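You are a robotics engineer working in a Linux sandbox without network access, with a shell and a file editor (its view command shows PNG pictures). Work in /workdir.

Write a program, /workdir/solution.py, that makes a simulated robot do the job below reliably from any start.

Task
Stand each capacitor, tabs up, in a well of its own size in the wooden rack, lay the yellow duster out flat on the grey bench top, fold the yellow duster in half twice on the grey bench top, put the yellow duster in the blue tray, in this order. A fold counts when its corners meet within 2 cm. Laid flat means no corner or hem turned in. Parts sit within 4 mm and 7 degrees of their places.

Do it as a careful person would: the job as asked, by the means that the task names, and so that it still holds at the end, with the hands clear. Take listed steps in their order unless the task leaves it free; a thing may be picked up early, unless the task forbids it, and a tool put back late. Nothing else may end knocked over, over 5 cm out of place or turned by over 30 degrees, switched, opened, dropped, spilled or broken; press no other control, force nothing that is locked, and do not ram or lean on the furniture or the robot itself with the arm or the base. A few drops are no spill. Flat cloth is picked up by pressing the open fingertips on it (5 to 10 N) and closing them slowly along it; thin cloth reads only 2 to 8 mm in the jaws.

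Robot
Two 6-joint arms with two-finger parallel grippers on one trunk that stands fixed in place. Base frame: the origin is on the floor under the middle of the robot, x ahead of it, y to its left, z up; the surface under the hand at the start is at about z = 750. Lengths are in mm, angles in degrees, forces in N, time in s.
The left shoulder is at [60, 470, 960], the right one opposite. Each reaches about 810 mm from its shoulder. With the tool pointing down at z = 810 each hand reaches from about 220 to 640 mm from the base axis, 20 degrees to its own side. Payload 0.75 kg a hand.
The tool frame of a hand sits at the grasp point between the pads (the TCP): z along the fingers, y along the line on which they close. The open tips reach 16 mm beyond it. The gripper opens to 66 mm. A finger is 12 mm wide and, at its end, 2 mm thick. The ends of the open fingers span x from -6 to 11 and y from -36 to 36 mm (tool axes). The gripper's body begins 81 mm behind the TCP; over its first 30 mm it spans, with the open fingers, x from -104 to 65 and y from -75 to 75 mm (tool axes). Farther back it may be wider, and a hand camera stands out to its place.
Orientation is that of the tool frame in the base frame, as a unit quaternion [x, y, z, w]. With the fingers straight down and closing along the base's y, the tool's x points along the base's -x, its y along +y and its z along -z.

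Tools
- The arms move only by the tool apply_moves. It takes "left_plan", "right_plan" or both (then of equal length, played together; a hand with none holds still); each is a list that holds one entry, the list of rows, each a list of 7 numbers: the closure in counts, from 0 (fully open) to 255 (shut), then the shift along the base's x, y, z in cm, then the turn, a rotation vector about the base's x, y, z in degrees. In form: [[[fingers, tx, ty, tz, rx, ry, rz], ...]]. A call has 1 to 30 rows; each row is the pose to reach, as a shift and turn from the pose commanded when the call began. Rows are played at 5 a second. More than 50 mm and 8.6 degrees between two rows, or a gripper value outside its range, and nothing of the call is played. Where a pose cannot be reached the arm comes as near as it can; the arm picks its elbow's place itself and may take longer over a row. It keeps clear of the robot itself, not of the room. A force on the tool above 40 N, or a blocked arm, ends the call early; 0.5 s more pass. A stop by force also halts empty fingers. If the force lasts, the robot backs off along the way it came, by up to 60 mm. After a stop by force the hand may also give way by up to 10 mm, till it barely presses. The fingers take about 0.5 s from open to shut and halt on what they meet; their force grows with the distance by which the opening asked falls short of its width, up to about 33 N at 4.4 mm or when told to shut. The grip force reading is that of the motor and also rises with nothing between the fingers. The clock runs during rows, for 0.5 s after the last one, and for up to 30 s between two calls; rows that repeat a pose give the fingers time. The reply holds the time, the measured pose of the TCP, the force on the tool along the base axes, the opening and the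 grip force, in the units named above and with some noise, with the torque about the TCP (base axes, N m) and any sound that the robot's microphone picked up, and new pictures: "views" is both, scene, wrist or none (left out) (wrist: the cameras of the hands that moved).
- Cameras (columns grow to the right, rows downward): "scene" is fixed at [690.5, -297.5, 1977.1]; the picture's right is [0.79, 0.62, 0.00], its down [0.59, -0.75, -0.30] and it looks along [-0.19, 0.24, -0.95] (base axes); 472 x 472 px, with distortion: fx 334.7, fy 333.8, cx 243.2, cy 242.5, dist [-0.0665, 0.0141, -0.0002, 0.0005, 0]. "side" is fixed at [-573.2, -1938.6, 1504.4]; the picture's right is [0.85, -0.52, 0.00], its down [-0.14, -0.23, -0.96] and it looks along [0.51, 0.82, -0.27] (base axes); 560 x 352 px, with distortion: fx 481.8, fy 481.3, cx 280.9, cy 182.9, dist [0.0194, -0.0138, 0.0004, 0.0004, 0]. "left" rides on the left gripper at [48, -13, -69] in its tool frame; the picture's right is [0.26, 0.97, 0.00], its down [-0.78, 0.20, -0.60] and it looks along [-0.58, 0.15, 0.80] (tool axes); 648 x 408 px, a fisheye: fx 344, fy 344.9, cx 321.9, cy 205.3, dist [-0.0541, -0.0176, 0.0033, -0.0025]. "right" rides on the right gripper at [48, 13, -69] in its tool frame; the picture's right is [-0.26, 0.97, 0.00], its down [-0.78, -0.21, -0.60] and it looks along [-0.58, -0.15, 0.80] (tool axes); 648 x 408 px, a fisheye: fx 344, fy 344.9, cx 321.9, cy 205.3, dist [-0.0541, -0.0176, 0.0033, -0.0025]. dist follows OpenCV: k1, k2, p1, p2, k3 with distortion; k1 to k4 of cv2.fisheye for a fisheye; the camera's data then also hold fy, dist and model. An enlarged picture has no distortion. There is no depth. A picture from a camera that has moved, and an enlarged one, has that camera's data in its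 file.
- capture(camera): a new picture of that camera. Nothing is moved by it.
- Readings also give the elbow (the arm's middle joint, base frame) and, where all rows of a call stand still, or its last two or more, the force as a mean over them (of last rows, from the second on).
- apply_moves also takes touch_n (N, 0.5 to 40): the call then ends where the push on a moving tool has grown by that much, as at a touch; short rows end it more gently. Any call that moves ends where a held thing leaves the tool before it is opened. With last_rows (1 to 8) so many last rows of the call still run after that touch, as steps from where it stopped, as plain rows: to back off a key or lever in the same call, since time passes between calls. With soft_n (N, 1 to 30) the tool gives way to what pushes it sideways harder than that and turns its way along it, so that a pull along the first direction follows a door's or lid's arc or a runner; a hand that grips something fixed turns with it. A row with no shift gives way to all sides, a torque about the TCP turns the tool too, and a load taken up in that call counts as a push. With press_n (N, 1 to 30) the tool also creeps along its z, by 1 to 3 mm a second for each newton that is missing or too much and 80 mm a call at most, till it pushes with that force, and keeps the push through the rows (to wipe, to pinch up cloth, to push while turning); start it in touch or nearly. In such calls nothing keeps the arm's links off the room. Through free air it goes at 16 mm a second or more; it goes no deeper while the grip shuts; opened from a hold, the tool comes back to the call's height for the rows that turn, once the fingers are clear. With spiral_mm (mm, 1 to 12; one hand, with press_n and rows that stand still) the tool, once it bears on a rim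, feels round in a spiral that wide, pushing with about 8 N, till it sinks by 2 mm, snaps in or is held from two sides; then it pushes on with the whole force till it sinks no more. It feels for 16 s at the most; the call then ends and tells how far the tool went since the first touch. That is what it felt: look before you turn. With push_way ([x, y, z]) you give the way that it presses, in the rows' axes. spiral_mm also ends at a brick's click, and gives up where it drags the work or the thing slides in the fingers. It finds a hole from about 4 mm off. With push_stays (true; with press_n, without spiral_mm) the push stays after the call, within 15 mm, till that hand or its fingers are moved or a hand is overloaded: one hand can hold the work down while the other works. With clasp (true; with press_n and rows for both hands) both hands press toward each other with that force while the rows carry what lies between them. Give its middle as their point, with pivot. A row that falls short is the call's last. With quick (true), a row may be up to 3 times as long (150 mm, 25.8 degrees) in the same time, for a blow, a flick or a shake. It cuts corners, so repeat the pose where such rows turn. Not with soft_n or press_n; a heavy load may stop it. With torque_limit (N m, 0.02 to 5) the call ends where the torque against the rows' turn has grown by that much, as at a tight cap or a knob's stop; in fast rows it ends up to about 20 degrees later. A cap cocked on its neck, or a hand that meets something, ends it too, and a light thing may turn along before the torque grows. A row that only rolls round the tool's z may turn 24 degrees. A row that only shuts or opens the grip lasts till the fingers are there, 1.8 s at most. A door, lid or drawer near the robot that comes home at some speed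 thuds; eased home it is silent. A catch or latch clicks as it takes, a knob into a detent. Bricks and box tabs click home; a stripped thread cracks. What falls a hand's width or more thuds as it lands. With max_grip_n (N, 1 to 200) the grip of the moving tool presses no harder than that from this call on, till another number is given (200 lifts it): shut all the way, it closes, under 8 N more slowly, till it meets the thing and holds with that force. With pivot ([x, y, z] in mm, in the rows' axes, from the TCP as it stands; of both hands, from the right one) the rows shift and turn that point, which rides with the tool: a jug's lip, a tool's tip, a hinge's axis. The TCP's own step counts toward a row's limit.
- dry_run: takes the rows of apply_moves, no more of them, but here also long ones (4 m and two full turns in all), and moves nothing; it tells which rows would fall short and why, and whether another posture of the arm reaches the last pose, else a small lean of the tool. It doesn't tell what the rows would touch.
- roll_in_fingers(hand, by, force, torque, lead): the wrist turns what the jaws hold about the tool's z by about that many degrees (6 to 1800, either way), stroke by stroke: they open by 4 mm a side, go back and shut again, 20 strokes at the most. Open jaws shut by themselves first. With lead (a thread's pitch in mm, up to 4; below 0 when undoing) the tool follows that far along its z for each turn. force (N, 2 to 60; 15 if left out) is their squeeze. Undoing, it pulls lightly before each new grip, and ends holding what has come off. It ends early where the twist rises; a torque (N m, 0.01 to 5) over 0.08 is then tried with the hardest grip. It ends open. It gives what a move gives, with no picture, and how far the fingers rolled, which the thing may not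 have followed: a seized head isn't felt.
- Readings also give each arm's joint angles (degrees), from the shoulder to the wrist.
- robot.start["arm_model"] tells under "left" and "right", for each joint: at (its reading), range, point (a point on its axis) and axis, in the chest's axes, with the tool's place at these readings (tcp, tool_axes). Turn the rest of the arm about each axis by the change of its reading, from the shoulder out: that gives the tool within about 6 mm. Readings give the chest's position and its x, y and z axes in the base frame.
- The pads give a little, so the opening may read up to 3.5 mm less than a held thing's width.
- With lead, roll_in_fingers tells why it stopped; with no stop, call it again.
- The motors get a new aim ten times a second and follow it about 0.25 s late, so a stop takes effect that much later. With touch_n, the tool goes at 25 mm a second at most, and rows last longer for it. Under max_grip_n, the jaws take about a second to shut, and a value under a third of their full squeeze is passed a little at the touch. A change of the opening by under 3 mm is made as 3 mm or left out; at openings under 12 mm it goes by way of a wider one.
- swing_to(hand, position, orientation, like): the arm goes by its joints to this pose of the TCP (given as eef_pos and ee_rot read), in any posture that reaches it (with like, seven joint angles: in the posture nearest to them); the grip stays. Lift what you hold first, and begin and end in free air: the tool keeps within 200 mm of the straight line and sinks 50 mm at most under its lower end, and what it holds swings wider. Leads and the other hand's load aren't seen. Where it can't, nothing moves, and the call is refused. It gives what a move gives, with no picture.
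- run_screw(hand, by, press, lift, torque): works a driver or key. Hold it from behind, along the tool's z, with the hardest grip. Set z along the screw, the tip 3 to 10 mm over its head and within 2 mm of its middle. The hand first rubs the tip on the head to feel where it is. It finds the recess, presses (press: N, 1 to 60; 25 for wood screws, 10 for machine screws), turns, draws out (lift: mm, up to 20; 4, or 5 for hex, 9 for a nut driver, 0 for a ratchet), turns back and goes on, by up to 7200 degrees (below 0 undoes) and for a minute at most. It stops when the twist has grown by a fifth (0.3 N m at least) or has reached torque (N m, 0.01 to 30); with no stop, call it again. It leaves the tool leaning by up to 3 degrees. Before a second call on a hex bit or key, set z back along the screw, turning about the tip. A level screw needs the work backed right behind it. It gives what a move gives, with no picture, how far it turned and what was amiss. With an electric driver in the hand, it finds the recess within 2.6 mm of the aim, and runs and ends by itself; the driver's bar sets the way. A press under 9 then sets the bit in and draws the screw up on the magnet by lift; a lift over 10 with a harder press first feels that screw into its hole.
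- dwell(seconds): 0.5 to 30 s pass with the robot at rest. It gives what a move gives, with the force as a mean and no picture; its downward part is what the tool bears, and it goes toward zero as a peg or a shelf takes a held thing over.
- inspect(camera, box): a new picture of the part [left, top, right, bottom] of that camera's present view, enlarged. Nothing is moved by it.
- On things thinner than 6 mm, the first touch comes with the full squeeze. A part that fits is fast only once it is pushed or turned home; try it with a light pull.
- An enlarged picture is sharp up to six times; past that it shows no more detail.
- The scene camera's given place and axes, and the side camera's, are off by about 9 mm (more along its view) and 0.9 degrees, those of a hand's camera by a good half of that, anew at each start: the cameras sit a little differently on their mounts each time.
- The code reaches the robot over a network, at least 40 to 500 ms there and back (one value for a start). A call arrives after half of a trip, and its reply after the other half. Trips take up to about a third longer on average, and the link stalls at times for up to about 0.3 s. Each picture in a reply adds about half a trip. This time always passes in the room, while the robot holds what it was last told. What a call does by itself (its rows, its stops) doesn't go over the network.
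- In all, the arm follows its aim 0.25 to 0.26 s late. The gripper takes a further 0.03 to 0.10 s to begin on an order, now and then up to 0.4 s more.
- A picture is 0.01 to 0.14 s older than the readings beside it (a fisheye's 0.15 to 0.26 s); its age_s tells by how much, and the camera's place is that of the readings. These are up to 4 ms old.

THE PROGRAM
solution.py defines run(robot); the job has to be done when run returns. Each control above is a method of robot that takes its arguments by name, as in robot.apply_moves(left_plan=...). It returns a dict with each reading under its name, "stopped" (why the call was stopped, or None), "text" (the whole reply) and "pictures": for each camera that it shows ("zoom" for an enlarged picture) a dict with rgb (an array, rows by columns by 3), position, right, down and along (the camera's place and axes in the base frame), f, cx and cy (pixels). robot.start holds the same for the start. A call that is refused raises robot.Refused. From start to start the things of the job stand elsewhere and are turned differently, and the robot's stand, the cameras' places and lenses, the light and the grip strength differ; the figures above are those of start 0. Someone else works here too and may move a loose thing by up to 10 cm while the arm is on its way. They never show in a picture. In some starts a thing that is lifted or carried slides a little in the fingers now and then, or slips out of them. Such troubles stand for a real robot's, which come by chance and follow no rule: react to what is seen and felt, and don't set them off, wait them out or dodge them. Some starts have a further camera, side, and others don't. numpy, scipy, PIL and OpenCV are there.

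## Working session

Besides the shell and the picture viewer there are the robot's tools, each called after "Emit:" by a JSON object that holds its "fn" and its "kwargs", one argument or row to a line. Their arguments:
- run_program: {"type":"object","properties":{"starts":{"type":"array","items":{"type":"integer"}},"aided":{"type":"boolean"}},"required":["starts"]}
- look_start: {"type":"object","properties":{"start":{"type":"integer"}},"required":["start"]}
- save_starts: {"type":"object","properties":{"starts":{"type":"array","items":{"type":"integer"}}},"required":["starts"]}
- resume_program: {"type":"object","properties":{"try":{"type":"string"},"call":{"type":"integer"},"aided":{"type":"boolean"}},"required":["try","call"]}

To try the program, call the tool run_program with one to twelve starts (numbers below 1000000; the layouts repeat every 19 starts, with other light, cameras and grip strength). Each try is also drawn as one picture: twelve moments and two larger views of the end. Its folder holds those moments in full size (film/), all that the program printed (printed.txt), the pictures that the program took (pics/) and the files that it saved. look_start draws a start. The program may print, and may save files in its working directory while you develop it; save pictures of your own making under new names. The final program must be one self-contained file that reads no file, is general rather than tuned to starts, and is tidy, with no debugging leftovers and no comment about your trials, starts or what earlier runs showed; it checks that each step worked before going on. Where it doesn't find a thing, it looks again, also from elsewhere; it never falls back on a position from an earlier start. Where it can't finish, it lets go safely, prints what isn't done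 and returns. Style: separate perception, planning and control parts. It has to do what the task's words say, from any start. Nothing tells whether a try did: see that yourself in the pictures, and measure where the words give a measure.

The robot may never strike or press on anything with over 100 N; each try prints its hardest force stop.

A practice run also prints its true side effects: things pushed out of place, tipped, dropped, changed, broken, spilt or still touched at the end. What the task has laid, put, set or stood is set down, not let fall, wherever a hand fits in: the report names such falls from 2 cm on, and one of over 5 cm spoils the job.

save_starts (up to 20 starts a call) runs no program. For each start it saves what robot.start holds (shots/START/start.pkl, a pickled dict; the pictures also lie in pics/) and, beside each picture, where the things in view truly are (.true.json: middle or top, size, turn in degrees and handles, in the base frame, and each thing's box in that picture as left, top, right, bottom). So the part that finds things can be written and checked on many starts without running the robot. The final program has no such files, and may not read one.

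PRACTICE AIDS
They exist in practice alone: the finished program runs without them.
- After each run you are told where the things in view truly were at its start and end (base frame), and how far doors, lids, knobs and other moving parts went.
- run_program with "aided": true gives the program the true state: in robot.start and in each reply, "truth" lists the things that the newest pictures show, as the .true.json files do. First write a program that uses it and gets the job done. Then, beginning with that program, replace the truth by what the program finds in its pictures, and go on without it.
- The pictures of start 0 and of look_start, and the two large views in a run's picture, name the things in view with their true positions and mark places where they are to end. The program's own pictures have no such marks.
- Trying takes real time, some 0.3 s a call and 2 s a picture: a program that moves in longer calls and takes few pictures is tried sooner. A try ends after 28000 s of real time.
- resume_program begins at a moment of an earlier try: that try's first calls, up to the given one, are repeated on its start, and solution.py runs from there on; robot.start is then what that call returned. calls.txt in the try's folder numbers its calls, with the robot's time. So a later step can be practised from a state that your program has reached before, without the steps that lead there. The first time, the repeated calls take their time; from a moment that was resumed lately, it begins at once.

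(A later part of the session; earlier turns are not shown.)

```bash
cd /workdir && cat dev_common.py dev_k0.py dev_k6.py dev_k12.py dev_k17.py
```

```text
import pickle, time, os
np.set_printoptions(precision=2,suppress=True,linewidth=200,sign=' ')
class Spy:
    """Wraps the robot: keeps the newest truth and a log of calls."""
    def __init__(s,robot): s.r=robot; s.start=robot.start; s.Refused=robot.Refused; s.truth={}; s.before=0; s.log=[]; s.last=robot.start; s.t=0; s.note(robot.start)
    def note(s,r):
        for t in r.get('truth') or []:
            if 'capacitor' in t['name'] and 'rack' not in t['name']: continue
            s.truth[t['name']]=t
        if r.get('truth'): s.all=r['truth']
        s.t=r.get('t',s.t)
    def __getattr__(s,name):
        f=getattr(s.r,name)
        def g(**kw):
            t=time.time(); r=f(**kw); s.note(r); s.last=r
            s.log.append((name,{k:v for k,v in kw.items()},{k:v for k,v in r.items() if k not in('pictures',)},time.time()-t))
            return r
        return g
def save_state(rig,name,**extra):
    r=rig.robot; rig.robot=None
    pickle.dump((rig.__dict__,extra),open(name,'wb')) ; rig.robot=r
def P(p,yaw=0,lean=0,roll=0): return make_pose(p,tool_axes(yaw,lean,roll))
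def save_view(v,name): cv2.imwrite(name,np.clip(v.rgb,0,255).astype(np.uint8)[...,::-1])
class _U(pickle.Unpickler):
    def find_class(s,m,n): return globals()[n] if n in globals() and not m.startswith(('numpy','builtins','copyreg','scipy')) else super().find_class(m,n)
class _P(pickle.Pickler):
    def reducer_override(s,o):
        if isinstance(o,type) and globals().get(o.__name__) is o and o.__module__==__name__: return (eval,('__import__("builtins").KLASS["%s"]'%o.__name__,))
        return NotImplemented
import builtins; builtins.KLASS=globals()
def dump(o,name): _P(open(name,'wb')).dump(o)
def load(name): return pickle.load(open(name,'rb'))
def save_state(rig,name,**extra):
    spy=rig.robot; d=dict(rig.__dict__); d.pop('robot')
    n=getattr(spy,'before',0)+len(spy.log); dump((d,extra,n),name+'.pkl'); print('STATE',name,'call',n,'t',spy.t,'real',round(sum(l[3] for l in spy.log)))
def load_state(robot,name):
    d,extra,n=load(name); rig=Rig.__new__(Rig); rig.__dict__.update(d)
    if robot is not None: rig.robot=Spy(robot); rig.robot.before=n
    return rig,extra
_LOG=[None]
def print(*a,**k):
    if __name__ in('__main__','off') and not os.path.exists('solution.py') or os.getcwd()=='/workdir': return builtins.print(*a,**k)
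    if _LOG[0] is None: _LOG[0]=open('log.txt','w')
    builtins.print(*a,**k,file=_LOG[0],flush=True)
FMT={}
def trace(*names):
    for n in names:
        def mk(f,n):
            def g(*a,**k):
                try: r=f(*a,**k)
                except Trouble as e:
                    print(' ',n,'TROUBLE',e,'call',SPY.before+len(SPY.log),'t',SPY.t); raise
                print(' ',n,'call',SPY.before+len(SPY.log),'t',SPY.t,FMT.get(n,lambda r,a:'')(r,a)); return r
            return g
        globals()[n]=mk(globals()[n],n)
TIP=np.array([2.,0,16])
def tp(p,yaw=0,lean=0,roll=0):
    a=tool_axes(yaw,lean,roll); return make_pose(np.asarray(p,float)-a@TIP,a)
def tipof(arm): return carry(arm.pose,TIP)
def begin(robot,path):
    global SPY,rig,room,L,R,E
    rig,E=load_state(robot,'/workdir/runs/'+path+'.pkl'); SPY=rig.robot; room=E['room']; L,R=rig.arms
    return rig
def gauge():
    if 'T' not in E:
        rig.overview(); rk=SPY.truth['wooden capacitor rack']; tr=SPY.truth['blue tray']
        a=np.array(rk['centre'][:2])-tr['centre'][:2]; b=room.rack[:2,3]-room.tray[:2,3]
        dy=bearing(b)-bearing(a); E['T']=level_pose(*room.rack[:2,3],0,dy)@inverse(level_pose(*rk['centre'][:2],0,0)); print('gauge',pose_change(E['T']))
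    return E['T']
def corners(tag='',centre=(450,60),rad=300,side=False):
    T=gauge(); v=rig.overview(at_height(np.array(centre)+circle(rad,8)[0][:,:2],750.)); d=SPY.truth['yellow duster']; c=carry(T,np.array(d['own_corners']))
    print(tag,'call',SPY.before+len(SPY.log),'t',SPY.t,'corners',c.round().astype(int).tolist(),'open',d['lies_open'],'top',d['top_z'],'L',tipof(L).round(),L.opening,'R',tipof(R).round(),R.opening)
    if side: SPY.inspect(camera='side',box=side if side is not True else [150,60,430,340])
    return c
def note(tag):
    r=SPY.last; print('   ',tag,'t',r.get('t'),'stopped',r.get('stopped'),*[f"{s[0]} op {r.get(s+'_gripper_width')} gf {r.get(s+'_gripper_force')} F {r.get(s+'_wrist_force')} tip {tipof(getattr(rig,s)).round(1)}" for s in('left','right')])
def pinch(spec,opening=36,over=6,rows=6,look=True):
    """spec: arm->(xy,yaw,lean)"""
    for a in spec: a.closure=closure_for(opening)
    at=lambda z:{a:[tp(at_height(np.asarray(p,float)[:2],750+z+5*np.sin(np.radians(abs(l)))),y,l)] for a,(p,y,l) in spec.items()}
    rig.move(at(60)); 
    if look: [rig.look(a) for a in spec]
    rig.move(at(8),speed=100); rig.move(at(-over),speed=30,free=False); note('pressed')
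    if look: [rig.look(a) for a in spec]
    rig.grip({a:0 for a in spec},rows=rows); note('closed')
    if SPY.last['stopped']: print(SPY.last['text'])
    if look: [rig.look(a) for a in spec]
def save(name): save_state(rig,name,**E)
def rel(arms,rows,**o):
    """raw rows relative to the command: rows=[(closure,dx,dy,dz mm)]"""
    r=rig._call('apply_moves',**{a.side+'_plan':[[[float(c),x/10,y/10,z/10,0,0,0] for c,x,y,z in rows]] for a in arms},**o)
    for a in arms: a.command=None; a.closure=rows[-1][0]
    return r
def ppinch(spec,opening=36,press=7,rows=5,look=True,hover=60):
    for a in spec: a.closure=closure_for(opening)
    at=lambda z:{a:[tp(at_height(np.asarray(s[0],float)[:2],750+z+5*np.sin(np.radians(abs(s[2])))),*s[1:])] for a,s in spec.items()}
    rig.move(at(hover)); rig.move(at(10),speed=100); rig.move(at(1),speed=30,free=False); note('touch')
    c0=closure_for(opening)
    rel(spec,[(c0,0,0,0)]*5,press_n=press,push_way=[0,0,-1]); note('pressed')
    if look: [rig.look(a) for a in spec]
    rel(spec,[(c,0,0,0) for c in np.linspace(c0,255,rows+1)[1:]],press_n=press,push_way=[0,0,-1]); note('closed')
    if SPY.last['stopped']: print(SPY.last['text'])
    if look: [rig.look(a) for a in spec]
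    rel(spec,[(255,0,0,12),(255,0,0,25)]); note('lifted')
PLAYS=[]
_play0=Rig._play
def _play(s,arms,rows,closures=None,**o):
    r=_play0(s,arms,rows,closures,**o)
    for a in arms:
        if a.command is not None: PLAYS.append((a.side,a.model.chain.backward(a.command,a.joints),a.joints,r[a.side+'_wrist_force'],r[a.side+'_wrist_torque']))
    return r
Rig._play=_play
def save(name): save_state(rig,name,**E); dump(PLAYS,'plays.pkl')
def qpinch(spec,opening=30,over=12,rows=4,look=False,hover=50):
    for a in spec: a.closure=closure_for(opening)
    at=lambda z:{a:[tp(at_height(np.asarray(s[0],float)[:2],752+z+5*np.sin(np.radians(abs(s[2])))),*s[1:])] for a,s in spec.items()}
    rig.move(at(hover)); rig.move(at(6),speed=100); rig.move(at(-over),speed=30,free=False); note('pressed')
    if look: [rig.look(a) for a in spec]
    rig.grip({a:0 for a in spec},rows=rows); note('closed')
    if SPY.last['stopped']: print(SPY.last['text'])
    if look: [rig.look(a) for a in spec]
    rig.move(at(15),speed=60,free=False)
def low(xy,z,yaw,lean,roll=0):
    """pose whose lowest finger edge is at (xy,z)"""
    a=tool_axes(yaw,lean,roll); return make_pose(np.r_[xy[:2],z]-a@(TIP+[5*np.clip(lean/10,-1,1),0,0]),a)
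def jpinch(spec,opening=24,force=8,rows=3,look=False,hover=40,z=751.5,lift=15):
    for a in spec: a.closure=closure_for(opening)
    at=lambda h:{a:low(s[0],z+h,*s[1:]) for a,s in spec.items()}
    ls=lambda d:{a:[p] for a,p in d.items()}
    rig.move(ls(at(hover))); rig.move(ls(at(3)),speed=80); note('over')
    rig.press(at(0),force); note('pressed')
    if look: [rig.look(a) for a in spec]
    rig.grip({a:0 for a in spec},rows=rows); note('closed')
    if SPY.last['stopped']: print(SPY.last['text'])
    if look: [rig.look(a) for a in spec]
    rig.move(ls(at(lift)),speed=60,free=False); note('lifted')
def ls(d): return {a:[p] for a,p in d.items()}
def kpinch(spec,opening=44,force=4,look=False,hover=40,z=751.5,lift=15,slide=1.0):
    """spec: arm->(inner finger xy, outward unit vec, yaw, lean)"""
    for a in spec: a.closure=closure_for(opening)
    at=lambda h,o:{a:low(s[0]+s[1]*(opening/2+slide*(o-opening)/2),z+h,*s[2:]) for a,s in spec.items()}
    rig.move(ls(at(hover,opening))); rig.move(ls(at(3,opening)),speed=80)
    rig.press({a:[p]*3 for a,p in at(0,opening).items()},force); note('pressed')
    if look: [rig.look(a) for a in spec]
    os_=list(np.arange(opening-5,11,-5))+[0,0,0,0]
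    rig.press({a:[at(0,o)[a] for o in os_] for a in spec},force,os_); note('closed')
    if SPY.last['stopped']: print(SPY.last['stopped'])
    if look: [rig.look(a) for a in spec]
    rig.move(ls(at(lift,0)),speed=60,free=False); note('lifted')
def near_pair(c):
    i=np.argsort(c[:,0])[:2]; i=i[np.argsort(c[i,1])]; return c[i[0]],c[i[1]]
def far_pair(c):
    i=np.argsort(c[:,0])[2:]; i=i[np.argsort(c[i,1])]; return c[i[0]],c[i[1]]
def both(path,w,y0=20,**k):
    rig.move({a:[tp((x,y0+s*(w/2+dw),z),-s*yaw,l) for x,z,yaw,l,dw in path] for a,s in((L,1),(R,-1))},free=False,**k)
def away():
    rig.move({a:[lifted(a.pose,60),resting_pose(a.side)] for a in(L,R)})
def edge_pinch(c,opening=40,side=7,depth=9,lean=8,**k):
    r,l=near_pair(c); e=unit(at_height(l-r,0)); n=np.cross(e,UP); yaw=np.degrees(bearing(n))
    a,b=r+e*(side+opening)+n*depth,l-e*(side+opening)+n*depth
    kpinch({R:(a,-e,yaw+5,lean),L:(b,e,yaw-5,lean)},opening=opening,**k)
    return np.linalg.norm(a-b)
def bis_pinch(c,opening=32,d=8,**k):
    r,l=near_pair(c); e=unit(at_height(l-r,0)); n=np.cross(e,UP); yaw=np.degrees(bearing(n))
    a,b=r+unit(n+e)*(d+opening),l+unit(n-e)*(d+opening)
    kpinch({R:(a,-unit(n+e),yaw+135,9),L:(b,-unit(n-e),yaw-135,9)},opening=opening,**k)
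    return np.linalg.norm(a-b)
def spinch(spec,opening=46,force=6,rows=3,look=False,lift=20):
    """spec arm->(xy,yaw,lean)"""
    for a in spec: a.closure=closure_for(opening)
    at=lambda h:{a:low(s[0],751.5+h,*s[1:]) for a,s in spec.items()}
    rig.move(ls(at(45))); rig.move(ls(at(3)),speed=80)
    rig.press({a:[p]*3 for a,p in at(0).items()},force); note('pressed')
    if look: [rig.look(a) for a in spec]
    rig.grip({a:0 for a in spec},rows=rows); note('closed')
    if look: [rig.look(a) for a in spec]
    rig.move(ls(at(lift)),speed=60,free=False); note('lifted')
def gpinch(spec,opening=60,force=9,look=False,lift=12):
    arms=list(spec)
    for a in spec: a.closure=closure_for(opening)
    at=lambda h:{a:low(s[0],751.5+h,*s[1:]) for a,s in spec.items()}
    rig.move(ls(at(45))); rig.move(ls(at(3)),speed=80)
    rig.press({a:[p]*3 for a,p in at(0).items()},force); note('pressed')
    for k in range(3):
        rig.press({a:[p] for a,p in at(0).items()},force,[0]); note('closed')
        if not SPY.last['stopped']: break
    if look: [zoom(a) for a in spec]
    for f in (2,-1): rig.press({a:[p]*3 for a,p in at(0).items()},f); note('eased %s'%f)
    try: rig.move(ls(at(lift)),speed=20,free=False)
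    except Trouble as e: print(e)
    note('lifted')
def run(robot):
    begin(robot,'033_start13/folded')
    y=21
    gpinch({L:((457,y),-4,3),R:((297,y),0,22)},look=True); corners('LR')
    if min(L.opening,R.opening)<1 or not 2.8<L.opening<6: return
    fold2()
def show(tag,**k):
    c=corners(tag,**k); print('    spread',round(max(np.linalg.norm(a-b) for a in c for b in c))); return c
def spinch2(spec,opening=44,force=7,rows=5,lift=12):
    """spec: arm->(start xy,end xy,yaw,lean)"""
    for a in spec: a.closure=closure_for(opening)
    at=lambda h,t:{a:low(np.asarray(s[0])[:2]*(1-t)+t*np.asarray(s[1])[:2],751.5+h,*s[2:]) for a,s in spec.items()}
    rig.move(ls(at(45,0))); rig.move(ls(at(3,0)),speed=80)
    rig.press({a:[p]*3 for a,p in at(0,0).items()},force); note('pressed')
    ts=list(np.linspace(0,1,rows+1)[1:])+[1,1]; os_=[opening]+list(np.linspace(opening,12,rows+1)[1:])+[0]
    rig.press({a:[at(0,t)[a] for t in ts] for a in spec},force,os_); note('closed')
    if SPY.last['stopped']: rig.press(ls(at(0,1)),force,[0]); note('closed')
    for f in (2,-1): rig.press({a:[p]*3 for a,p in at(0,1).items()},f)
    rig.move(ls(at(lift,1)),speed=40,free=False); note('lifted')
def unpinch(spec,opening=44,force=4,rows=5,extra=0.5):
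    at=lambda h,t:{a:low(np.asarray(s[0])[:2]*(1-t)+t*np.asarray(s[1])[:2],751.5+h,*s[2:]) for a,s in spec.items()}
    rig.move(ls(at(3,0)),speed=60,free=False)
    rig.press({a:[p]*3 for a,p in at(0,0).items()},force); note('pressed')
    ts=list(np.linspace(0,1+extra,rows+2)[1:])+[1+extra]*2; os_=list(np.linspace(8,opening,rows+1)[1:])+[opening]*3
    rig.press({a:[at(0,t)[a] for t in ts] for a in spec},force,os_); note('opened')
    rig.press({a:[a.pose]*2 for a in spec},0)
    rig.move({a:[lifted(a.pose,40)] for a in spec},free=False)
def fold1(c):
    r0,l0=near_pair(c); r1,l1=far_pair(c)
    mr,ml=(r0+r1)/2,(l0+l1)/2; e=unit(at_height(ml-mr,0)); n=np.cross(e,UP); yaw=np.degrees(bearing(e))
    a,b=mr+13*e+3*n,ml-13*e+3*n
    gpinch({R:(a,yaw,12),L:(b,yaw-180,12)},opening=50,force=7)
    w=np.linalg.norm(tipof(L)-tipof(R)); print('w',w)
    both([(490,945,90,25,3)],w,y0=25,speed=110); corners('up')
    both([(470,918,90,25,3),(430,885,90,25,3),(335,800,90,20,3),(303,768,90,15,2),(295,762,90,15,2)],w,y0=25,speed=110); note('down')
    rig.grip({L:30,R:30},rows=1); away()
    return corners('folded',centre=(380,30),rad=190)

def stretch(pl,pr,amount,force=2,opening=40,drag=0):
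    d=unit(np.array(pl[0],float)-pr[0])*amount/2; g=np.array([drag,0.])
    at=lambda h,s=0:{L:low(np.array(pl[0])+s*(d+g),751.5+h,*pl[1:]),R:low(np.array(pr[0])+s*(g-d),751.5+h,*pr[1:])}
    L.closure=R.closure=closure_for(opening); rig.move(ls(at(40))); rig.move(ls(at(3)),speed=80); rig.press({a:[p]*3 for a,p in at(0).items()},force); p0=[tipof(a) for a in(L,R)]
    rig.press({a:[at(0,s)[a] for s in list(np.linspace(0,1,7)[1:])+[1,1]] for a in(L,R)},force); note('stretched'); print('   moved',[(tipof(a)-p).round(1) for a,p in zip((L,R),p0)])
    rig.move({a:[lifted(a.pose,40)] for a in(L,R)},free=False)
def run(robot):
    begin(robot,'023_start13/flat')
    stretch(((625,135),-25,28),((628,-92),30,28),45); stretch(((340,125),-5,10),((340,-85),5,10),0,drag=-48)
    c=quiet(); r,l=far_pair(c); print(c.round()); e=unit(at_height(l-r,0)); n=np.cross(e,UP); yaw=np.degrees(bearing(n))
    side,op,depth=10,44,13
    spinch2({R:(r+e*(side+op/2)-n*depth,r+e*(side+op)-n*depth,12,35),L:(l-e*(side+op/2)-n*depth,l-e*(side+op)-n*depth,-12,35)},op)
    w=np.linalg.norm(tipof(L)-tipof(R)); print('w',w); y0=22
    both([(560,880,12,45,2),(420,1060,12,60,3),(272,1150,12,70,3)],w,y0=y0); note('hang'); print(quiet().round())
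    both([(290,1110,12,70,3),(370,1050,12,70,3),(590,1030,12,70,3)],w,y0=y0,speed=200); corners('stroke')
    both([(560,1100,12,72,3),(500,1150,12,72,3),(272,1150,12,70,3)],w,y0=y0,speed=200); print(quiet().round()); save('hang')
    both([(282,1118,12,70,3),(312,1080,12,70,3),(440,945,12,60,3),(565,805,12,42,3),(597,768,12,36,2),(606,760,12,35,2)],w,y0=y0,speed=130); note('down')
    corners('down')
    unpinch({a:((603,y0+s*w/2),(607,y0+s*(w+op)/2),-s*12,35) for a,s in((L,1),(R,-1))},op)
    print(quiet().round())
    stretch(((590,140),-25,28),((590,-96),30,28),25,drag=45); away(); c=corners('dragged'); save('dragged')
    c=fold1(c); save('folded')
    y=c[:,1].mean(); x=c[:,0].min()
    gpinch({L:((min(x-14,457),y),-4,3),R:((297,y),0,22)}); corners('LR')
    if min(L.opening,R.opening)<1: return
    fold2(); show('end',centre=(380,30),rad=150)
```

```bash
cd /workdir && cat dev_k18.py dev_k21.py dev_k22.py dev_k23.py dev_k8.py dev_k11.py; ls runs
```

```text
def fold1_away(c):
    r0,l0=near_pair(c); r1,l1=far_pair(c)
    mr,ml=(r0+r1)/2,(l0+l1)/2; e=unit(at_height(ml-mr,0)); n=np.cross(e,UP); yaw=np.degrees(bearing(e))
    a,b=mr+13*e,ml-13*e
    gpinch({R:(a,yaw,12),L:(b,yaw-180,12)},opening=50,force=7)
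    w=np.linalg.norm(tipof(L)-tipof(R)); print('w',w)
    both([(450,860,90,20,2),(400,950,90,25,3),(272,955,90,25,3)],w,y0=25,speed=110); corners('up')
    both([(274,945,90,25,3),(292,918,90,25,3),(330,885,90,25,3),(423,800,90,20,3),(455,768,90,15,2),(463,762,90,15,2)],w,y0=25,speed=110)
    rig.grip({L:30,R:30},rows=1); away()
    return corners('folded',centre=(380,30),rad=190)
def lay2(y0,s,xr,xl):
    def row(y,z):
        t=np.clip((60-y)/100,0,1)
        return (((xr,y,z),10*(1-t),25-3*t,20-10*t if y<120 else 20),((xl,y,z),0,2,-12*t))
    two([row(y0,910)],speed=110); c=quiet(); print('  hang',(c-(0,y0,750)).round().tolist()); rig.look(L)
    two([row(y0+s*d,z) for d,z in((15,878),(50,845),(105,795),(135,770),(143,765))],speed=100)
    c=quiet(); print('  laid',s,c.round().tolist(),'spread',round(max(np.linalg.norm(a-b) for a in c for b in c)))
    return row
def run(robot):
    begin(robot,'053_start13/dragged')
    c=fold1_away(quiet()); save('folded')
    y=c[:,1].mean(); x=c[:,0].max()
    gpinch({L:((460,y),-4,3),R:((x+14,y),0,22)}); corners('LR')
    if min(L.opening,R.opening)<1: return
    xr,xl=tipof(R)[0]-2,tipof(L)[0]
    two([(((xr,30,905),10,22,10),((xl,30,905),-10,5,-5))],speed=110)
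    row=lay2(135,-1,xr,xl); two([row(60,850),row(100,910)],speed=100)
    row=lay2(-5,1,xr,xl)
    rig.grip({L:30,R:30},rows=1); away(); show('end',centre=(380,60),rad=150)
def fp_now(centre=(400,20),rad=230):
    v=rig.overview(at_height(np.array(centre)+circle(rad,8)[0][:,:2],750.))
    return Footprint([(v,hidden_by_arms(rig,v))],Grid(level_pose(*centre,CLOTH_Z+3,0),(2*rad,2*rad),1.0))
def take(a,mid,yaw,lean,op=30,force=9):
    at=lambda h:low(mid,751.5+h,yaw,lean)
    a.closure=closure_for(op); rig.go(a,at(45)); rig.go(a,at(4),speed=80); rig.press({a:[at(0)]*3},force)
    for k in range(3):
        rig.press({a:[at(0)]},force,[0])
        if not SPY.last['stopped']: break
    for f in (2,-1): rig.press({a:[at(0)]*3},f)
    rig.go(a,at(15),speed=40,free=False); note('taken')
def rolled(a,p,yaw,lean):
    for r in range(0,60,3):
        for sg in (1,-1):
            q=tp(p,yaw,lean,r*sg)
            if ease_of(a.model,q)>10: return q
    raise Trouble(str(p))
def one(pts,speed=100,yaw=0,lean=5): rig.go(R,*[rolled(R,p,yaw,lean) for p in pts],speed=speed,free=False)
def run(robot):
    begin(robot,'053_start13/folded2')
    c=state('start'); fp=fp_now(); p=fp.points; x=405; y=p[np.abs(p[:,0]-x)<8][:,1].min(); print('apex',y,p.min(0),p.max(0))
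    take(R,(x,y+11),0,5); state('taken')
    one([(x,y+40,850),(x,y+80,900),(x,y+90,945)]); c=state('hang'); SPY.inspect(camera='side',box=[220,130,380,290])
    Ln=945-c[:,2].min(); print('len',Ln); X=465
    one([(X,-190,945),(X,-190,757+Ln)]); state('in tray'); r=Ln-23
    arc=lambda a,s=1,y0=-138,r=r:(X,y0+s*r*np.sin(np.radians(a)),780+r*np.cos(np.radians(a)))
    one([arc(0),arc(15),arc(30)]); state('30'); SPY.inspect(camera='side',box=[220,130,380,290])
    one([arc(45),arc(60),arc(75)]); state('75')
    one([arc(90,r=r+10),(X,30,765),(X,70,763)]); state('laid'); corners('laid',centre=(440,0),rad=150)
    one([(X,30,850),(X,-20,905),(X,-50,925)]); state('hang')
    one([(X,-80,753+Ln)]); r=Ln-27
    one([arc(a,-1,-135,r) for a in (0,15,30)]); state('30')
    one([arc(a,-1,-135,r) for a in (45,60,75,90)]+[(X,-320,770)]); state('tray'); corners('tray',centre=(440,-250),rad=150)
def pair(base,mid,y,z,roll=0,dx=0,dl=(0,0,0),dr=(0,0,0),gap=0):
    T=make_pose((mid[0]+dx,y,z),turn((np.radians(roll),0,0)))@make_pose(-mid)
    out={}
    for a,d,s in((L,dl,1),(R,dr,-1)):
        p=T@base[a]; tip=carry(p,TIP)+(s*gap/2,0,0); ax=turn(np.radians(d))@p[:3,:3]; out[a]=make_pose(tip-ax@TIP,ax)
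    return out
def go2(ps,speed=110): rig.move({a:[p[a] for p in ps] for a in(L,R)},speed=speed,free=False)
def hs(tag):
    c=quiet(); t=tipof(L); d=(c-t)[[0,3,2,1]]; print(tag,'y',d[:,1].round(),'x',d[:,0].round(),'z',d[:,2].round(),'spread',round(max(np.linalg.norm(a-b) for a in c for b in c)),L.opening,R.opening)
def run(robot):
    begin(robot,'053_start13/folded')
    gpinch({L:((455,24),0,3),R:((297,24),0,22)}); state('LR')
    if min(L.opening,R.opening)<1: return
    base={a:a.pose for a in(L,R)}; mid=(tipof(L)+tipof(R))/2
    P_=lambda *a,**k:pair(base,mid,*a,**k)
    go2([P_(35,830),P_(60,915)]); hs('rigid')
    SPY.inspect(camera='side',box=[220,130,380,290]); rig.look(L); rig.look(R)
    for k in (dict(gap=3),dict(gap=-4),dict(dl=(0,8,0)),dict(dl=(0,-8,0)),dict(dr=(0,-8,0)),dict(dl=(0,0,10)),dict(dl=(0,0,-10)),dict(dl=(-15,0,0)),dict(dr=(15,0,0)),{}):
        try: go2([P_(65,915,**k)]); rig._call('dwell',seconds=0.7); hs(str(k))
        except Trouble as e: print(k,e)
def squeeze(a,mid,yaw,lean,op=30,force=7):
    at=lambda h:low(mid,751.5+h,yaw,lean)
    a.closure=closure_for(op); rig.go(a,at(30)); rig.go(a,at(4),speed=80); rig.press({a:[at(0)]*3},force)
    rig.press({a:[at(0)]*2},force,[0,0]); o=a.opening; rig.press({a:[at(0)]*2},force,[op,op]); rig.go(a,at(30),free=False); print('squeezed',o)
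def run(robot):
    begin(robot,'053_start13/folded')
    i=ticket(); print('variant',i)
    if i==1:
        fp=fp_now(); p=fp.points
        for y in (-10,58,24):
            x=p[np.abs(p[:,1]-y)<8][:,0].min(); print(x); squeeze(R,(x+11,y),90,10)
        rig.go(R,low((297,0),820,45,15)); state('sq'); rig.look(R)
    gpinch({L:((457,24),-4,3),R:((297,24),0,22)}); state('LR')
    if min(L.opening,R.opening)<1: return
    base={a:a.pose for a in(L,R)}; mid=(tipof(L)+tipof(R))/2
    P_=lambda y,z,l,r:pair(base,mid,y,z,dl=(l,0,0),dr=(r,0,0))
    go2([P_(28,830,-8,0),P_(20,915,-15,-5)]); hs('hang')
    go2([P_(0,905,-70,-22)]); rig._call('dwell',seconds=0.7); hs('tilted'); SPY.inspect(camera='side',box=[220,130,380,290])
    go2([P_(15,875,-70,-18),P_(55,840,-70,-5)],speed=100); hs('early')
    go2([P_(108,800,-55,8),P_(142,774,-35,14),P_(150,767,-30,14)],speed=100); hs('laid')
    rig.grip({L:30,R:30},rows=1); away(); show('end',centre=(380,70),rad=150)
def quiet():
    T=gauge(); SPY.capture(camera='scene'); return carry(T,np.array(SPY.truth['yellow duster']['own_corners']))
def close(a,at,force,os_):
    for k in range(3):
        rig.press({a:[at(0)]*len(os_)},force,os_)
        if not SPY.last['stopped']: break
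        print('      stop',a.opening); os_=[o for o in os_ if o<a.opening-2] or [0]
def test(a,depth,y,yaw,lean,opening,force,mode,lift=45):
    c0=quiet(); lo=c0[[3,2]]; up=c0[[0,1]]
    x=min(np.interp(y,lo[:,1],lo[:,0]),np.interp(y,up[:,1],up[:,0]))-depth
    at=lambda h:low((x,y),751.5+h,yaw,lean)
    a.closure=closure_for(opening); rig.go(a,at(30)); rig.go(a,at(3),speed=80); rig.press({a:[at(0)]*3},force); t0=SPY.t
    if mode=='fast': close(a,at,force,[0])
    elif mode=='n':
        rel([a],[(closure_for(opening),0,0,0)]*5,press_n=8,push_way=[0,0,-1]); rel([a],[(c,0,0,0) for c in np.linspace(a.closure,255,9)[1:]],press_n=8,push_way=[0,0,-1])
    else: close(a,at,force,list(np.arange(opening-5,11,-5))+[0])
    o=[a.opening]
    if mode=='re':
        close(a,at,force,[20]); close(a,at,force,[0]); o.append(a.opening)
    if mode=='air':
        close(a,at,force,[20]); rig.go(a,at(0),free=False); rig.grip({a:0}); o.append(a.opening)
    rig._call('dwell',seconds=1.5); o.append(a.opening)
    t1=SPY.t; c1=quiet()
    try: rig.go(a,at(lift),speed=60,free=False)
    except Trouble as e: print(e)
    c2=quiet(); o.append(a.opening); rig.look(a)
    print((round(x),y),yaw,'op',opening,'F',force,mode,'t',round(t1-t0,1),'reads',o,'gf',a.grip_force,'close',np.linalg.norm(c1-c0,axis=1).round(),'lift',np.linalg.norm(c2-c1,axis=1).round(),'call',SPY.before+len(SPY.log))
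    rig.go(a,at(3),speed=60,free=False); rig.press({a:[at(0)]*2},force); rig.press({a:[at(0)]*4},force,list(np.linspace(14,opening,4))); rig.go(a,at(30),free=False)
def ticket():
    import glob
    for i in range(100):
        try: os.close(os.open('/tmp/ticket_%d'%i,os.O_CREAT|os.O_EXCL)); return i
        except FileExistsError: pass
def zoom(a):
    rig.look(a,carry(a.pose,box_surface((-25,-38,0),(25,38,16),100)))
def xpinch(a,xy,yaw,lean,opening,force,mode):
    at=lambda h:low(xy,751.5+h,yaw,lean)
    pr=lambda f,os_:rig.press({a:[at(0)]*len(os_)},f,os_)
    c0=quiet()
    a.closure=closure_for(opening); rig.go(a,at(45)); rig.go(a,at(3),speed=80)
    pr(force,[opening]*3); note('pressed'); zoom(a)
    def cl(f,os_):
        for k in range(3):
            pr(f,os_)
            if not SPY.last['stopped']: break
            os_=[o for o in os_ if o<a.opening-2] or [os_[-1]]
        note('closed to %s'%os_[-1]); zoom(a); print('      moved',(quiet()-c0).round().astype(int)[:,:2].tolist())
    if mode=='fast':
        cl(force,[0]); pr(2,[0]*3); note('eased'); pr(-1,[0]*3); note('eased'); zoom(a)
    if mode=='air':
        cl(force,[opening-10]); cl(force,[24]); rig.go(a,at(2),free=False); note('up'); zoom(a); rig.grip({a:0}); note('shut'); zoom(a)
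    for h in (4,10,40):
        try: rig.go(a,at(h),speed=20,free=False)
        except Trouble as e: print(e)
        note('lifted %s'%h); zoom(a)
    print('      moved',(quiet()-c0).round().astype(int)[:,:2].tolist())
def run(robot):
    begin(robot,'033_start13/folded')
    i=ticket(); spec=[(60,9,'fast'),(60,7,'air')][i%2]; print(i,spec)
    rig.go(L,low((400,250),900,-90,0),low((455,21),860,-178,-4))
    xpinch(L,(457,21),-180,-4,*spec)
002_start0
003_start0
003_start12
004_start0
005_start0
006_start3
007_start2
007_start5
008_start0
009_start0
010_start0
011_start0
011_start1
011_start4
011_start7
012_start0
012_start13
012_start16
012_start4
012_start7
012_start9
013_start11
013_start15
013_start2
013_start6
014_start13
015_start13
016_start13
017_start13
018_start13
019_start13
020_start13
021_start13
022_start13
023_start13
024_start13
025_start13
026_start13
027_start13
028_start13
029_start13
030_start13
031_start13
032_start13
033_start13
034_start13
035_start13
036_start13
037_start13
038_start13
039_start13
040_start13
041_start13
042_start13
043_start13
044_start13
045_start13
046_start13
047_start13
048_start13
049_start13
050_start13
051_start13
052_start13
053_start13
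054_start13
055_start13
056_start13
057_start13
058_start13
059_start13
060_start13
061_start13
062_start13
```

```bash
cd /workdir; for f in dev_k1.py dev_k2.py dev_k3.py dev_k4.py dev_k5.py; do echo "#### $f"; cat $f; done; cat off.py
```

```text
#### dev_k1.py
def run(robot):
    begin(robot,'012_start13/racked')
    c=corners('start')
    rig.go(L,P((420,200,950),-40,15))
    pinch({L:(c[1]+(-18,3,0),-40,25)},40,3)
    rig.go(L,tp((500,50,900),-40,25),tp((400,0,1150),-50,60),tp((380,-60,1240),-55,70)); note('hung')
    c=corners('hung',side=True)
    rig.go(L,tp((370,-50,1215),-55,70),tp((360,60,1130),-50,60),tp((350,230,1020),-45,45),speed=120)
    c=corners('trail',side=True); save('trail')
    g=c[3]+18*unit(at_height(tipof(L)-c[3],0))
    rig.go(R,P((320,-200,950),60,10))
    pinch({R:(g,70,15)},36,6)
    rig.move({L:[tp((330,270,1020),-45,35)],R:[tp((330,-100,1020),45,35)]}); note('both')
    c=corners('slack',side=True)
    rig.move({L:[tp((330,300,1020),-45,35)],R:[tp((330,-130,1020),45,35)]}); note('both')
    c=corners('taut',side=True); save('diag')
    rig.move({L:[tp((470,300,990),-45,25),tp((400,300,850),-45,15),tp((300,310,765),-45,5)],R:[tp((470,-115,990),45,25),tp((400,-115,850),45,15),tp((300,-115,765),45,5)]},speed=120)
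    c=corners('laid',side=True); save('laid')
    rig.grip({R:30}); rig.go(R,lifted(R.pose,80),resting_pose('right'))
    c=corners('released',side=True); save('released')
#### dev_k2.py
def run(robot):
    begin(robot,'014_start13/trail')
    R.closure=0.
    rig.move({L:[tp((350,120,1200),-60,65),tp((350,20,1320),-70,85)],R:[tp((330,-280,980),70,35),P((350,-170,870),95,70)]})
    SPY.dwell(seconds=1)
    c=corners('hung',side=True); rig.look(R)
    way=heading(np.radians(95.))
    g=c[3]+(0,0,16)
    rig.go(R,P(g-90*way,95,88)); rig.look(R)
    rig.go(R,P(g,95,88),speed=60); rig.look(R)
    rig.grip({R:0},rows=1); note('closed'); rig.look(R)
    rig.move({L:[tp((400,200,1220),-60,65),tp((400,260,1050),-60,40)],R:[tp((380,-60,950),85,70),tp((400,-130,1050),60,40)]}); note('both')
    c=corners('slack',side=True)
    rig.move({L:[tp((470,300,1020),-50,30)],R:[tp((470,-135,1020),50,30)]}); note('both')
    c=corners('taut',side=True)
    rig.move({L:[tp((440,305,970),-45,25),tp((360,310,860),-45,15),tp((290,315,775),-45,5)],R:[tp((440,-125,970),45,25),tp((360,-120,860),45,15),tp((290,-115,775),45,5)]},speed=120)
    c=corners('laid',side=True)
    rig.grip({L:30}); rig.go(L,lifted(L.pose,120),P((330,200,950),-40,10))
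    c=corners('released',side=True); save('released')
    k=0 if flat_distance(c[0],c[3])<flat_distance(c[2],c[3]) else 2
    b=unit(unit(c[1]-c[k])+unit(c[3]-c[k])); g=c[k]+28*b; print('aim',k,g,np.degrees(bearing(-b)))
    ppinch({L:(g,np.degrees(bearing(-b)),20)},30,7)
    c=corners('pinched',side=True)
    rig.move({L:[tp((450,60,900),-20,25),tp((480,140,1160),-25,55)],R:[tp((380,-115,900),30,25),tp((480,-100,1160),25,55)]}); note('both')
    c=corners('edge',side=True); save('edge')
#### dev_k3.py
def run(robot):
    begin(robot,'014_start13/trail')
    R.closure=0.
    rig.move({L:[tp((350,120,1200),-60,65),tp((350,20,1320),-70,85)],R:[tp((330,-280,980),70,35),P((350,-170,870),95,70)]})
    c=corners('hung'); rig.look(R)
    way=heading(np.radians(95.))
    g=c[3]+(0,0,20)
    rig.go(R,P(g-90*way,95,88),P(g,95,88),speed=90)
    rig.grip({R:0},rows=1); note('closed')
    rig.move({L:[tp((350,200,1270),-60,70),tp((290,310,1020),-55,35)],R:[tp((330,-50,930),85,70),tp((290,-125,1020),55,35)]}); note('both')
    c=corners('taut',side=True)
    rig.move({L:[tp((290,310,975),-55,35),tp((360,310,920),-55,30),tp((430,310,850),-55,25)],R:[tp((290,-115,975),55,35),tp((360,-115,920),55,30),tp((430,-115,850),55,25)]},speed=120)
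    c=corners('laid',side=True)
    k=0 if c[0,0]<c[2,0] else 2
    keep,free,kc,fc=(L,R,1,3) if k==0 else (R,L,3,1)
    p=tipof(free); rig.go(free,tp((p[0]+(20 if free is R else -20),p[1]-np.sign(p[1])*10,775),-55 if free is L else 55,20))
    rig.grip({free:30}); rig.go(free,lifted(free.pose,120))
    c=corners('released',side=True); save('released')
    b=unit(at_height(unit(c[1]-c[k])+unit(c[3]-c[k]),0)); g=c[k]+28*b; y=np.degrees(bearing(b)); print('aim',k,g,y)
    free.closure=closure_for(30); y=y+(30 if free is R else -30)
    rig.go(free,tp(at_height(g,860),y,20)); rig.look(free); rig.go(free,tp(at_height(g,765),y,20))
    for z in (752,747,742,737): rig.go(free,tp(at_height(g,z),y,20),speed=30,free=False); note(z)
    rig.look(free); rig.grip({free:0},rows=4); note('closed'); rig.look(free)
    rig.go(free,tp(at_height(g,800),y,20),free=False)
    c=corners('pinched',side=True)
    m=(tipof(L)+tipof(R))/2
    rig.move({L:[tp((m[0],m[1]+110,950),-40,30),tp((450,130,1160),-30,55),tp((640,140,1140),-25,60)],R:[tp((m[0],m[1]-110,950),50,35),tp((450,-90,1160),30,55),tp((640,-100,1140),25,60)]}); note('both')
    c=corners('edge',side=True); save('edge')
    path=[(640,1115,55),(580,1070,50),(450,940,30),(340,830,15),(290,775,10),(280,760,10)]
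    rig.move({a:[tp((x,20+s*118,z),-s*20,l) for x,z,l in path] for a,s in((L,1),(R,-1))},speed=130); note('down')
    c=corners('down',side=True)
    rig.grip({L:30,R:30}); rig.move({a:[lifted(a.pose,100),resting_pose(a.side)] for a in(L,R)})
    c=corners('flat',side=True); save('flat')
#### dev_k4.py
def run(robot):
    begin(robot,'016_start13/released')
    c=corners('start')
    b=unit(at_height(unit(c[1]-c[0])+unit(c[3]-c[0]),0)); g=c[0]+30*b
    qpinch({L:(g,-20,10)},look=True)
    rig.move({L:[tp((420,170,900),-30,20),tp((300,230,1040),-40,30)],R:[tp((330,-115,900),40,20),tp((300,-110,1040),40,30)]}); note('both')
    c=corners('long',side=True)
    path=[(290,1015,30),(330,980,25),(410,890,20)]
    rig.move({a:[tp((x,60+s*172,z),-s*40,l) for x,z,l in path] for a,s in((L,1),(R,-1))},speed=120)
    c=corners('partial',side=True)
    rig.move({L:[tp((430,200,775),-40,15)],R:[tp((500,-112,800),20,20)]},speed=120)
    rig.grip({L:30}); rig.go(L,lifted(L.pose,120))
    c=corners('released',side=True)
    g=c[2]+(22,22,0)
    rig.go(L,tp(at_height(g,880),-60,15)); qpinch({L:(g,-60,15)},look=True)
    c=corners('pinched')
    rig.move({L:[tp((320,-60,900),-50,25),tp((420,100,1140),-30,55),tp((640,140,1140),-25,60)],R:[tp((500,-130,900),20,25),tp((500,-110,1140),25,55),tp((640,-100,1140),25,60)]}); note('both')
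    c=corners('edge',side=True); save('edge')
    path=[(640,1115,55),(580,1070,50),(450,940,30),(340,830,15),(290,775,10),(280,760,10)]
    rig.move({a:[tp((x,20+s*118,z),-s*20,l) for x,z,l in path] for a,s in((L,1),(R,-1))},speed=130); note('down')
    c=corners('down',side=True)
    rig.grip({L:30,R:30}); rig.move({a:[lifted(a.pose,100),resting_pose(a.side)] for a in(L,R)})
    c=corners('flat',side=True); save('flat')
#### dev_k5.py
def near_pair(c):
    i=np.argsort(c[:,0])[:2]; i=i[np.argsort(c[i,1])]; return c[i[0]],c[i[1]]
def bis_pinch(c,opening=32,d=8,**k):
    r,l=near_pair(c); e=unit(at_height(l-r,0)); n=np.cross(e,UP); yaw=np.degrees(bearing(n))
    kpinch({R:(r+unit(n+e)*(d+opening),-unit(n+e),yaw+135,9),L:(l+unit(n-e)*(d+opening),-unit(n-e),yaw-135,9)},opening=opening,**k)
    return np.linalg.norm((r+unit(n+e)*(d+opening))-(l+unit(n-e)*(d+opening)))
def both(path,w,**k):
    rig.move({a:[tp((x,20+s*(w/2+dw),z),-s*yaw,l) for x,z,yaw,l,dw in path] for a,s in((L,1),(R,-1))},free=False,**k)
def away():
    rig.move({a:[lifted(a.pose,60),resting_pose(a.side)] for a in(L,R)})
def run(robot):
    begin(robot,'022_start13/hang')
    both([(450,1150,15,55,0),(245,1140,15,45,0)],204); note('hang')
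    both([(262,1112,15,45,0),(305,1075,15,45,0),(455,940,15,42,0),(595,800,15,37,0),(630,764,15,35,0),(640,758,15,35,0)],204,speed=130); note('down')
    c=corners('down'); rig.grip({L:42,R:42},rows=1); away()
    c=corners('flat',side=True); save('flat')
    w=bis_pinch(c,look=True); print('w',w)
    both([(310,850,115,25,3),(330,1000,90,45,8),(245,1135,90,45,8)],w); note('hang')
    c=corners('hang',side=True); [rig.look(a) for a in(L,R)]; save('hang')
    both([(258,1100,90,45,8),(300,1062,90,45,8),(445,930,75,40,8),(578,800,55,34,6),(612,766,45,32,2),(622,758,45,32,0)],w,speed=130); note('down')
    c=corners('down'); [rig.look(a) for a in(L,R)]; save('down')
    rig.grip({L:32,R:32},rows=1); [rig.look(a) for a in(L,R)]; away()
    c=corners('flat',side=True); save('flat2')
from lib import *
exec(open('/workdir/dev_common.py').read())
from an6 import truth
from mont import mont
def bgr(v): return np.clip(getattr(v,'rgb',v),0,255).astype(np.uint8)[...,::-1].copy()
def dots(im,v,pts,c=(0,0,255),s=1):
    for p in v.project(pts).reshape(-1,2): cv2.circle(im,(int(round((p[0]+.5)*s*8-4)),int(round((p[1]+.5)*s*8-4))),6,c,-1,cv2.LINE_AA,3)
import json,glob,sys
def pic(f):
    d=json.load(open(f[:-4]+'.json')); d['rgb']=cv2.imread(f)[...,::-1]; return d
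class Run:
    def __init__(s,run,state='racked',frm=None):
        s.dir='runs/'+run; s.rig,s.E=load_state(None,f'runs/{frm or run}/{state}.pkl'); s.room=s.E['room']
        s.files=sorted(glob.glob(s.dir+'/pics/*.png'),key=lambda f:int(f.split('/')[-1].split('_')[0]))
        s.calls=[l.split() for l in open(s.dir+'/calls.txt')]
        pc=[int(c[0]) for c in s.calls if c[-1] in('capture','inspect')]
        fs=[f for f in s.files if int(f.split('/')[-1].split('_')[0])>0]
        s.bycall=dict(zip(pc[-len(fs):],fs))
    def view(s,f,opening=66):
        if isinstance(f,int): f=s.bycall[f]
        v=View(pic(f)); nm=f.split('_')[-1][:-4]; rig=s.rig
        if nm=='side': return v
        if np.linalg.norm(v.position-rig.scene_given[:3,3])<5:
            v.rgb*=GREY/bench_colour(v,rig.scene_colour); v=v.placed(rig.scene_pose@inverse(rig.scene_given)@v.pose); v.hidden=np.zeros(v.rgb.shape[:2],bool); v.side='scene'; return v
        arm=getattr(rig,nm); v.rgb*=GREY/bench_colour(v,arm.bench_colour)
        q=arm.model.chain.direct(v.pose@inverse(arm.model.mount)); tool=arm.model.tool(q); v=v.placed(tool@arm.model.seat); v.tool=tool; v.hidden=hidden_by_fingers(v,tool,opening); v.side=nm
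        return v
    def views(s,last,n): return [s.view(c) for c in sorted(c for c in s.bycall if c<=last)[-n:]]

def draw_fp(fp,cs=None,h=420):
    im=bgr(fp.rgb); im[~fp.seen]=(90,0,90)
    for o in fp.outlines: cv2.polylines(im,[fp.grid.cell(o).round().astype(np.int32)],True,(255,0,0),1)
    for c in (fp.corners() if cs is None else cs):
        p=tuple(fp.grid.cell(c.point).round().astype(int).tolist())
        for s in c.sides: cv2.line(im,p,tuple(fp.grid.cell(c.point+30*s).round().astype(int).tolist()),(0,255,0) if c.true else (0,0,255),2)
    im=np.ascontiguousarray(im.transpose(1,0,2)[::-1,::-1]); k=h/im.shape[0]; H,W=im.shape[:2]; im=cv2.resize(im,None,fx=k,fy=k,interpolation=cv2.INTER_AREA)
    for c in (fp.corners() if cs is None else cs):
        x,y=fp.grid.cell(c.point); cv2.putText(im,'%.2f'%c.likeness,(int((W-y)*k)-15,int((H-x)*k)-5),0,.45,(255,255,255),1,cv2.LINE_AA)
    return im
def tile(ims,cols,out='v/a.png'):
    h=max(i.shape[0] for i in ims); w=max(i.shape[1] for i in ims); ims=[cv2.copyMakeBorder(i,0,h-i.shape[0]+2,0,w-i.shape[1]+2,0) for i in ims]
    while len(ims)%cols: ims.append(ims[0]*0)
    cv2.imwrite(out,np.vstack([np.hstack(ims[i:i+cols]) for i in range(0,len(ims),cols)]))
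def scene_view(f,rig):
    v=View(pic(f)); v.rgb*=GREY/bench_colour(v,rig.scene_colour); return v.placed(rig.scene_pose@inverse(rig.scene_given)@v.pose)
```

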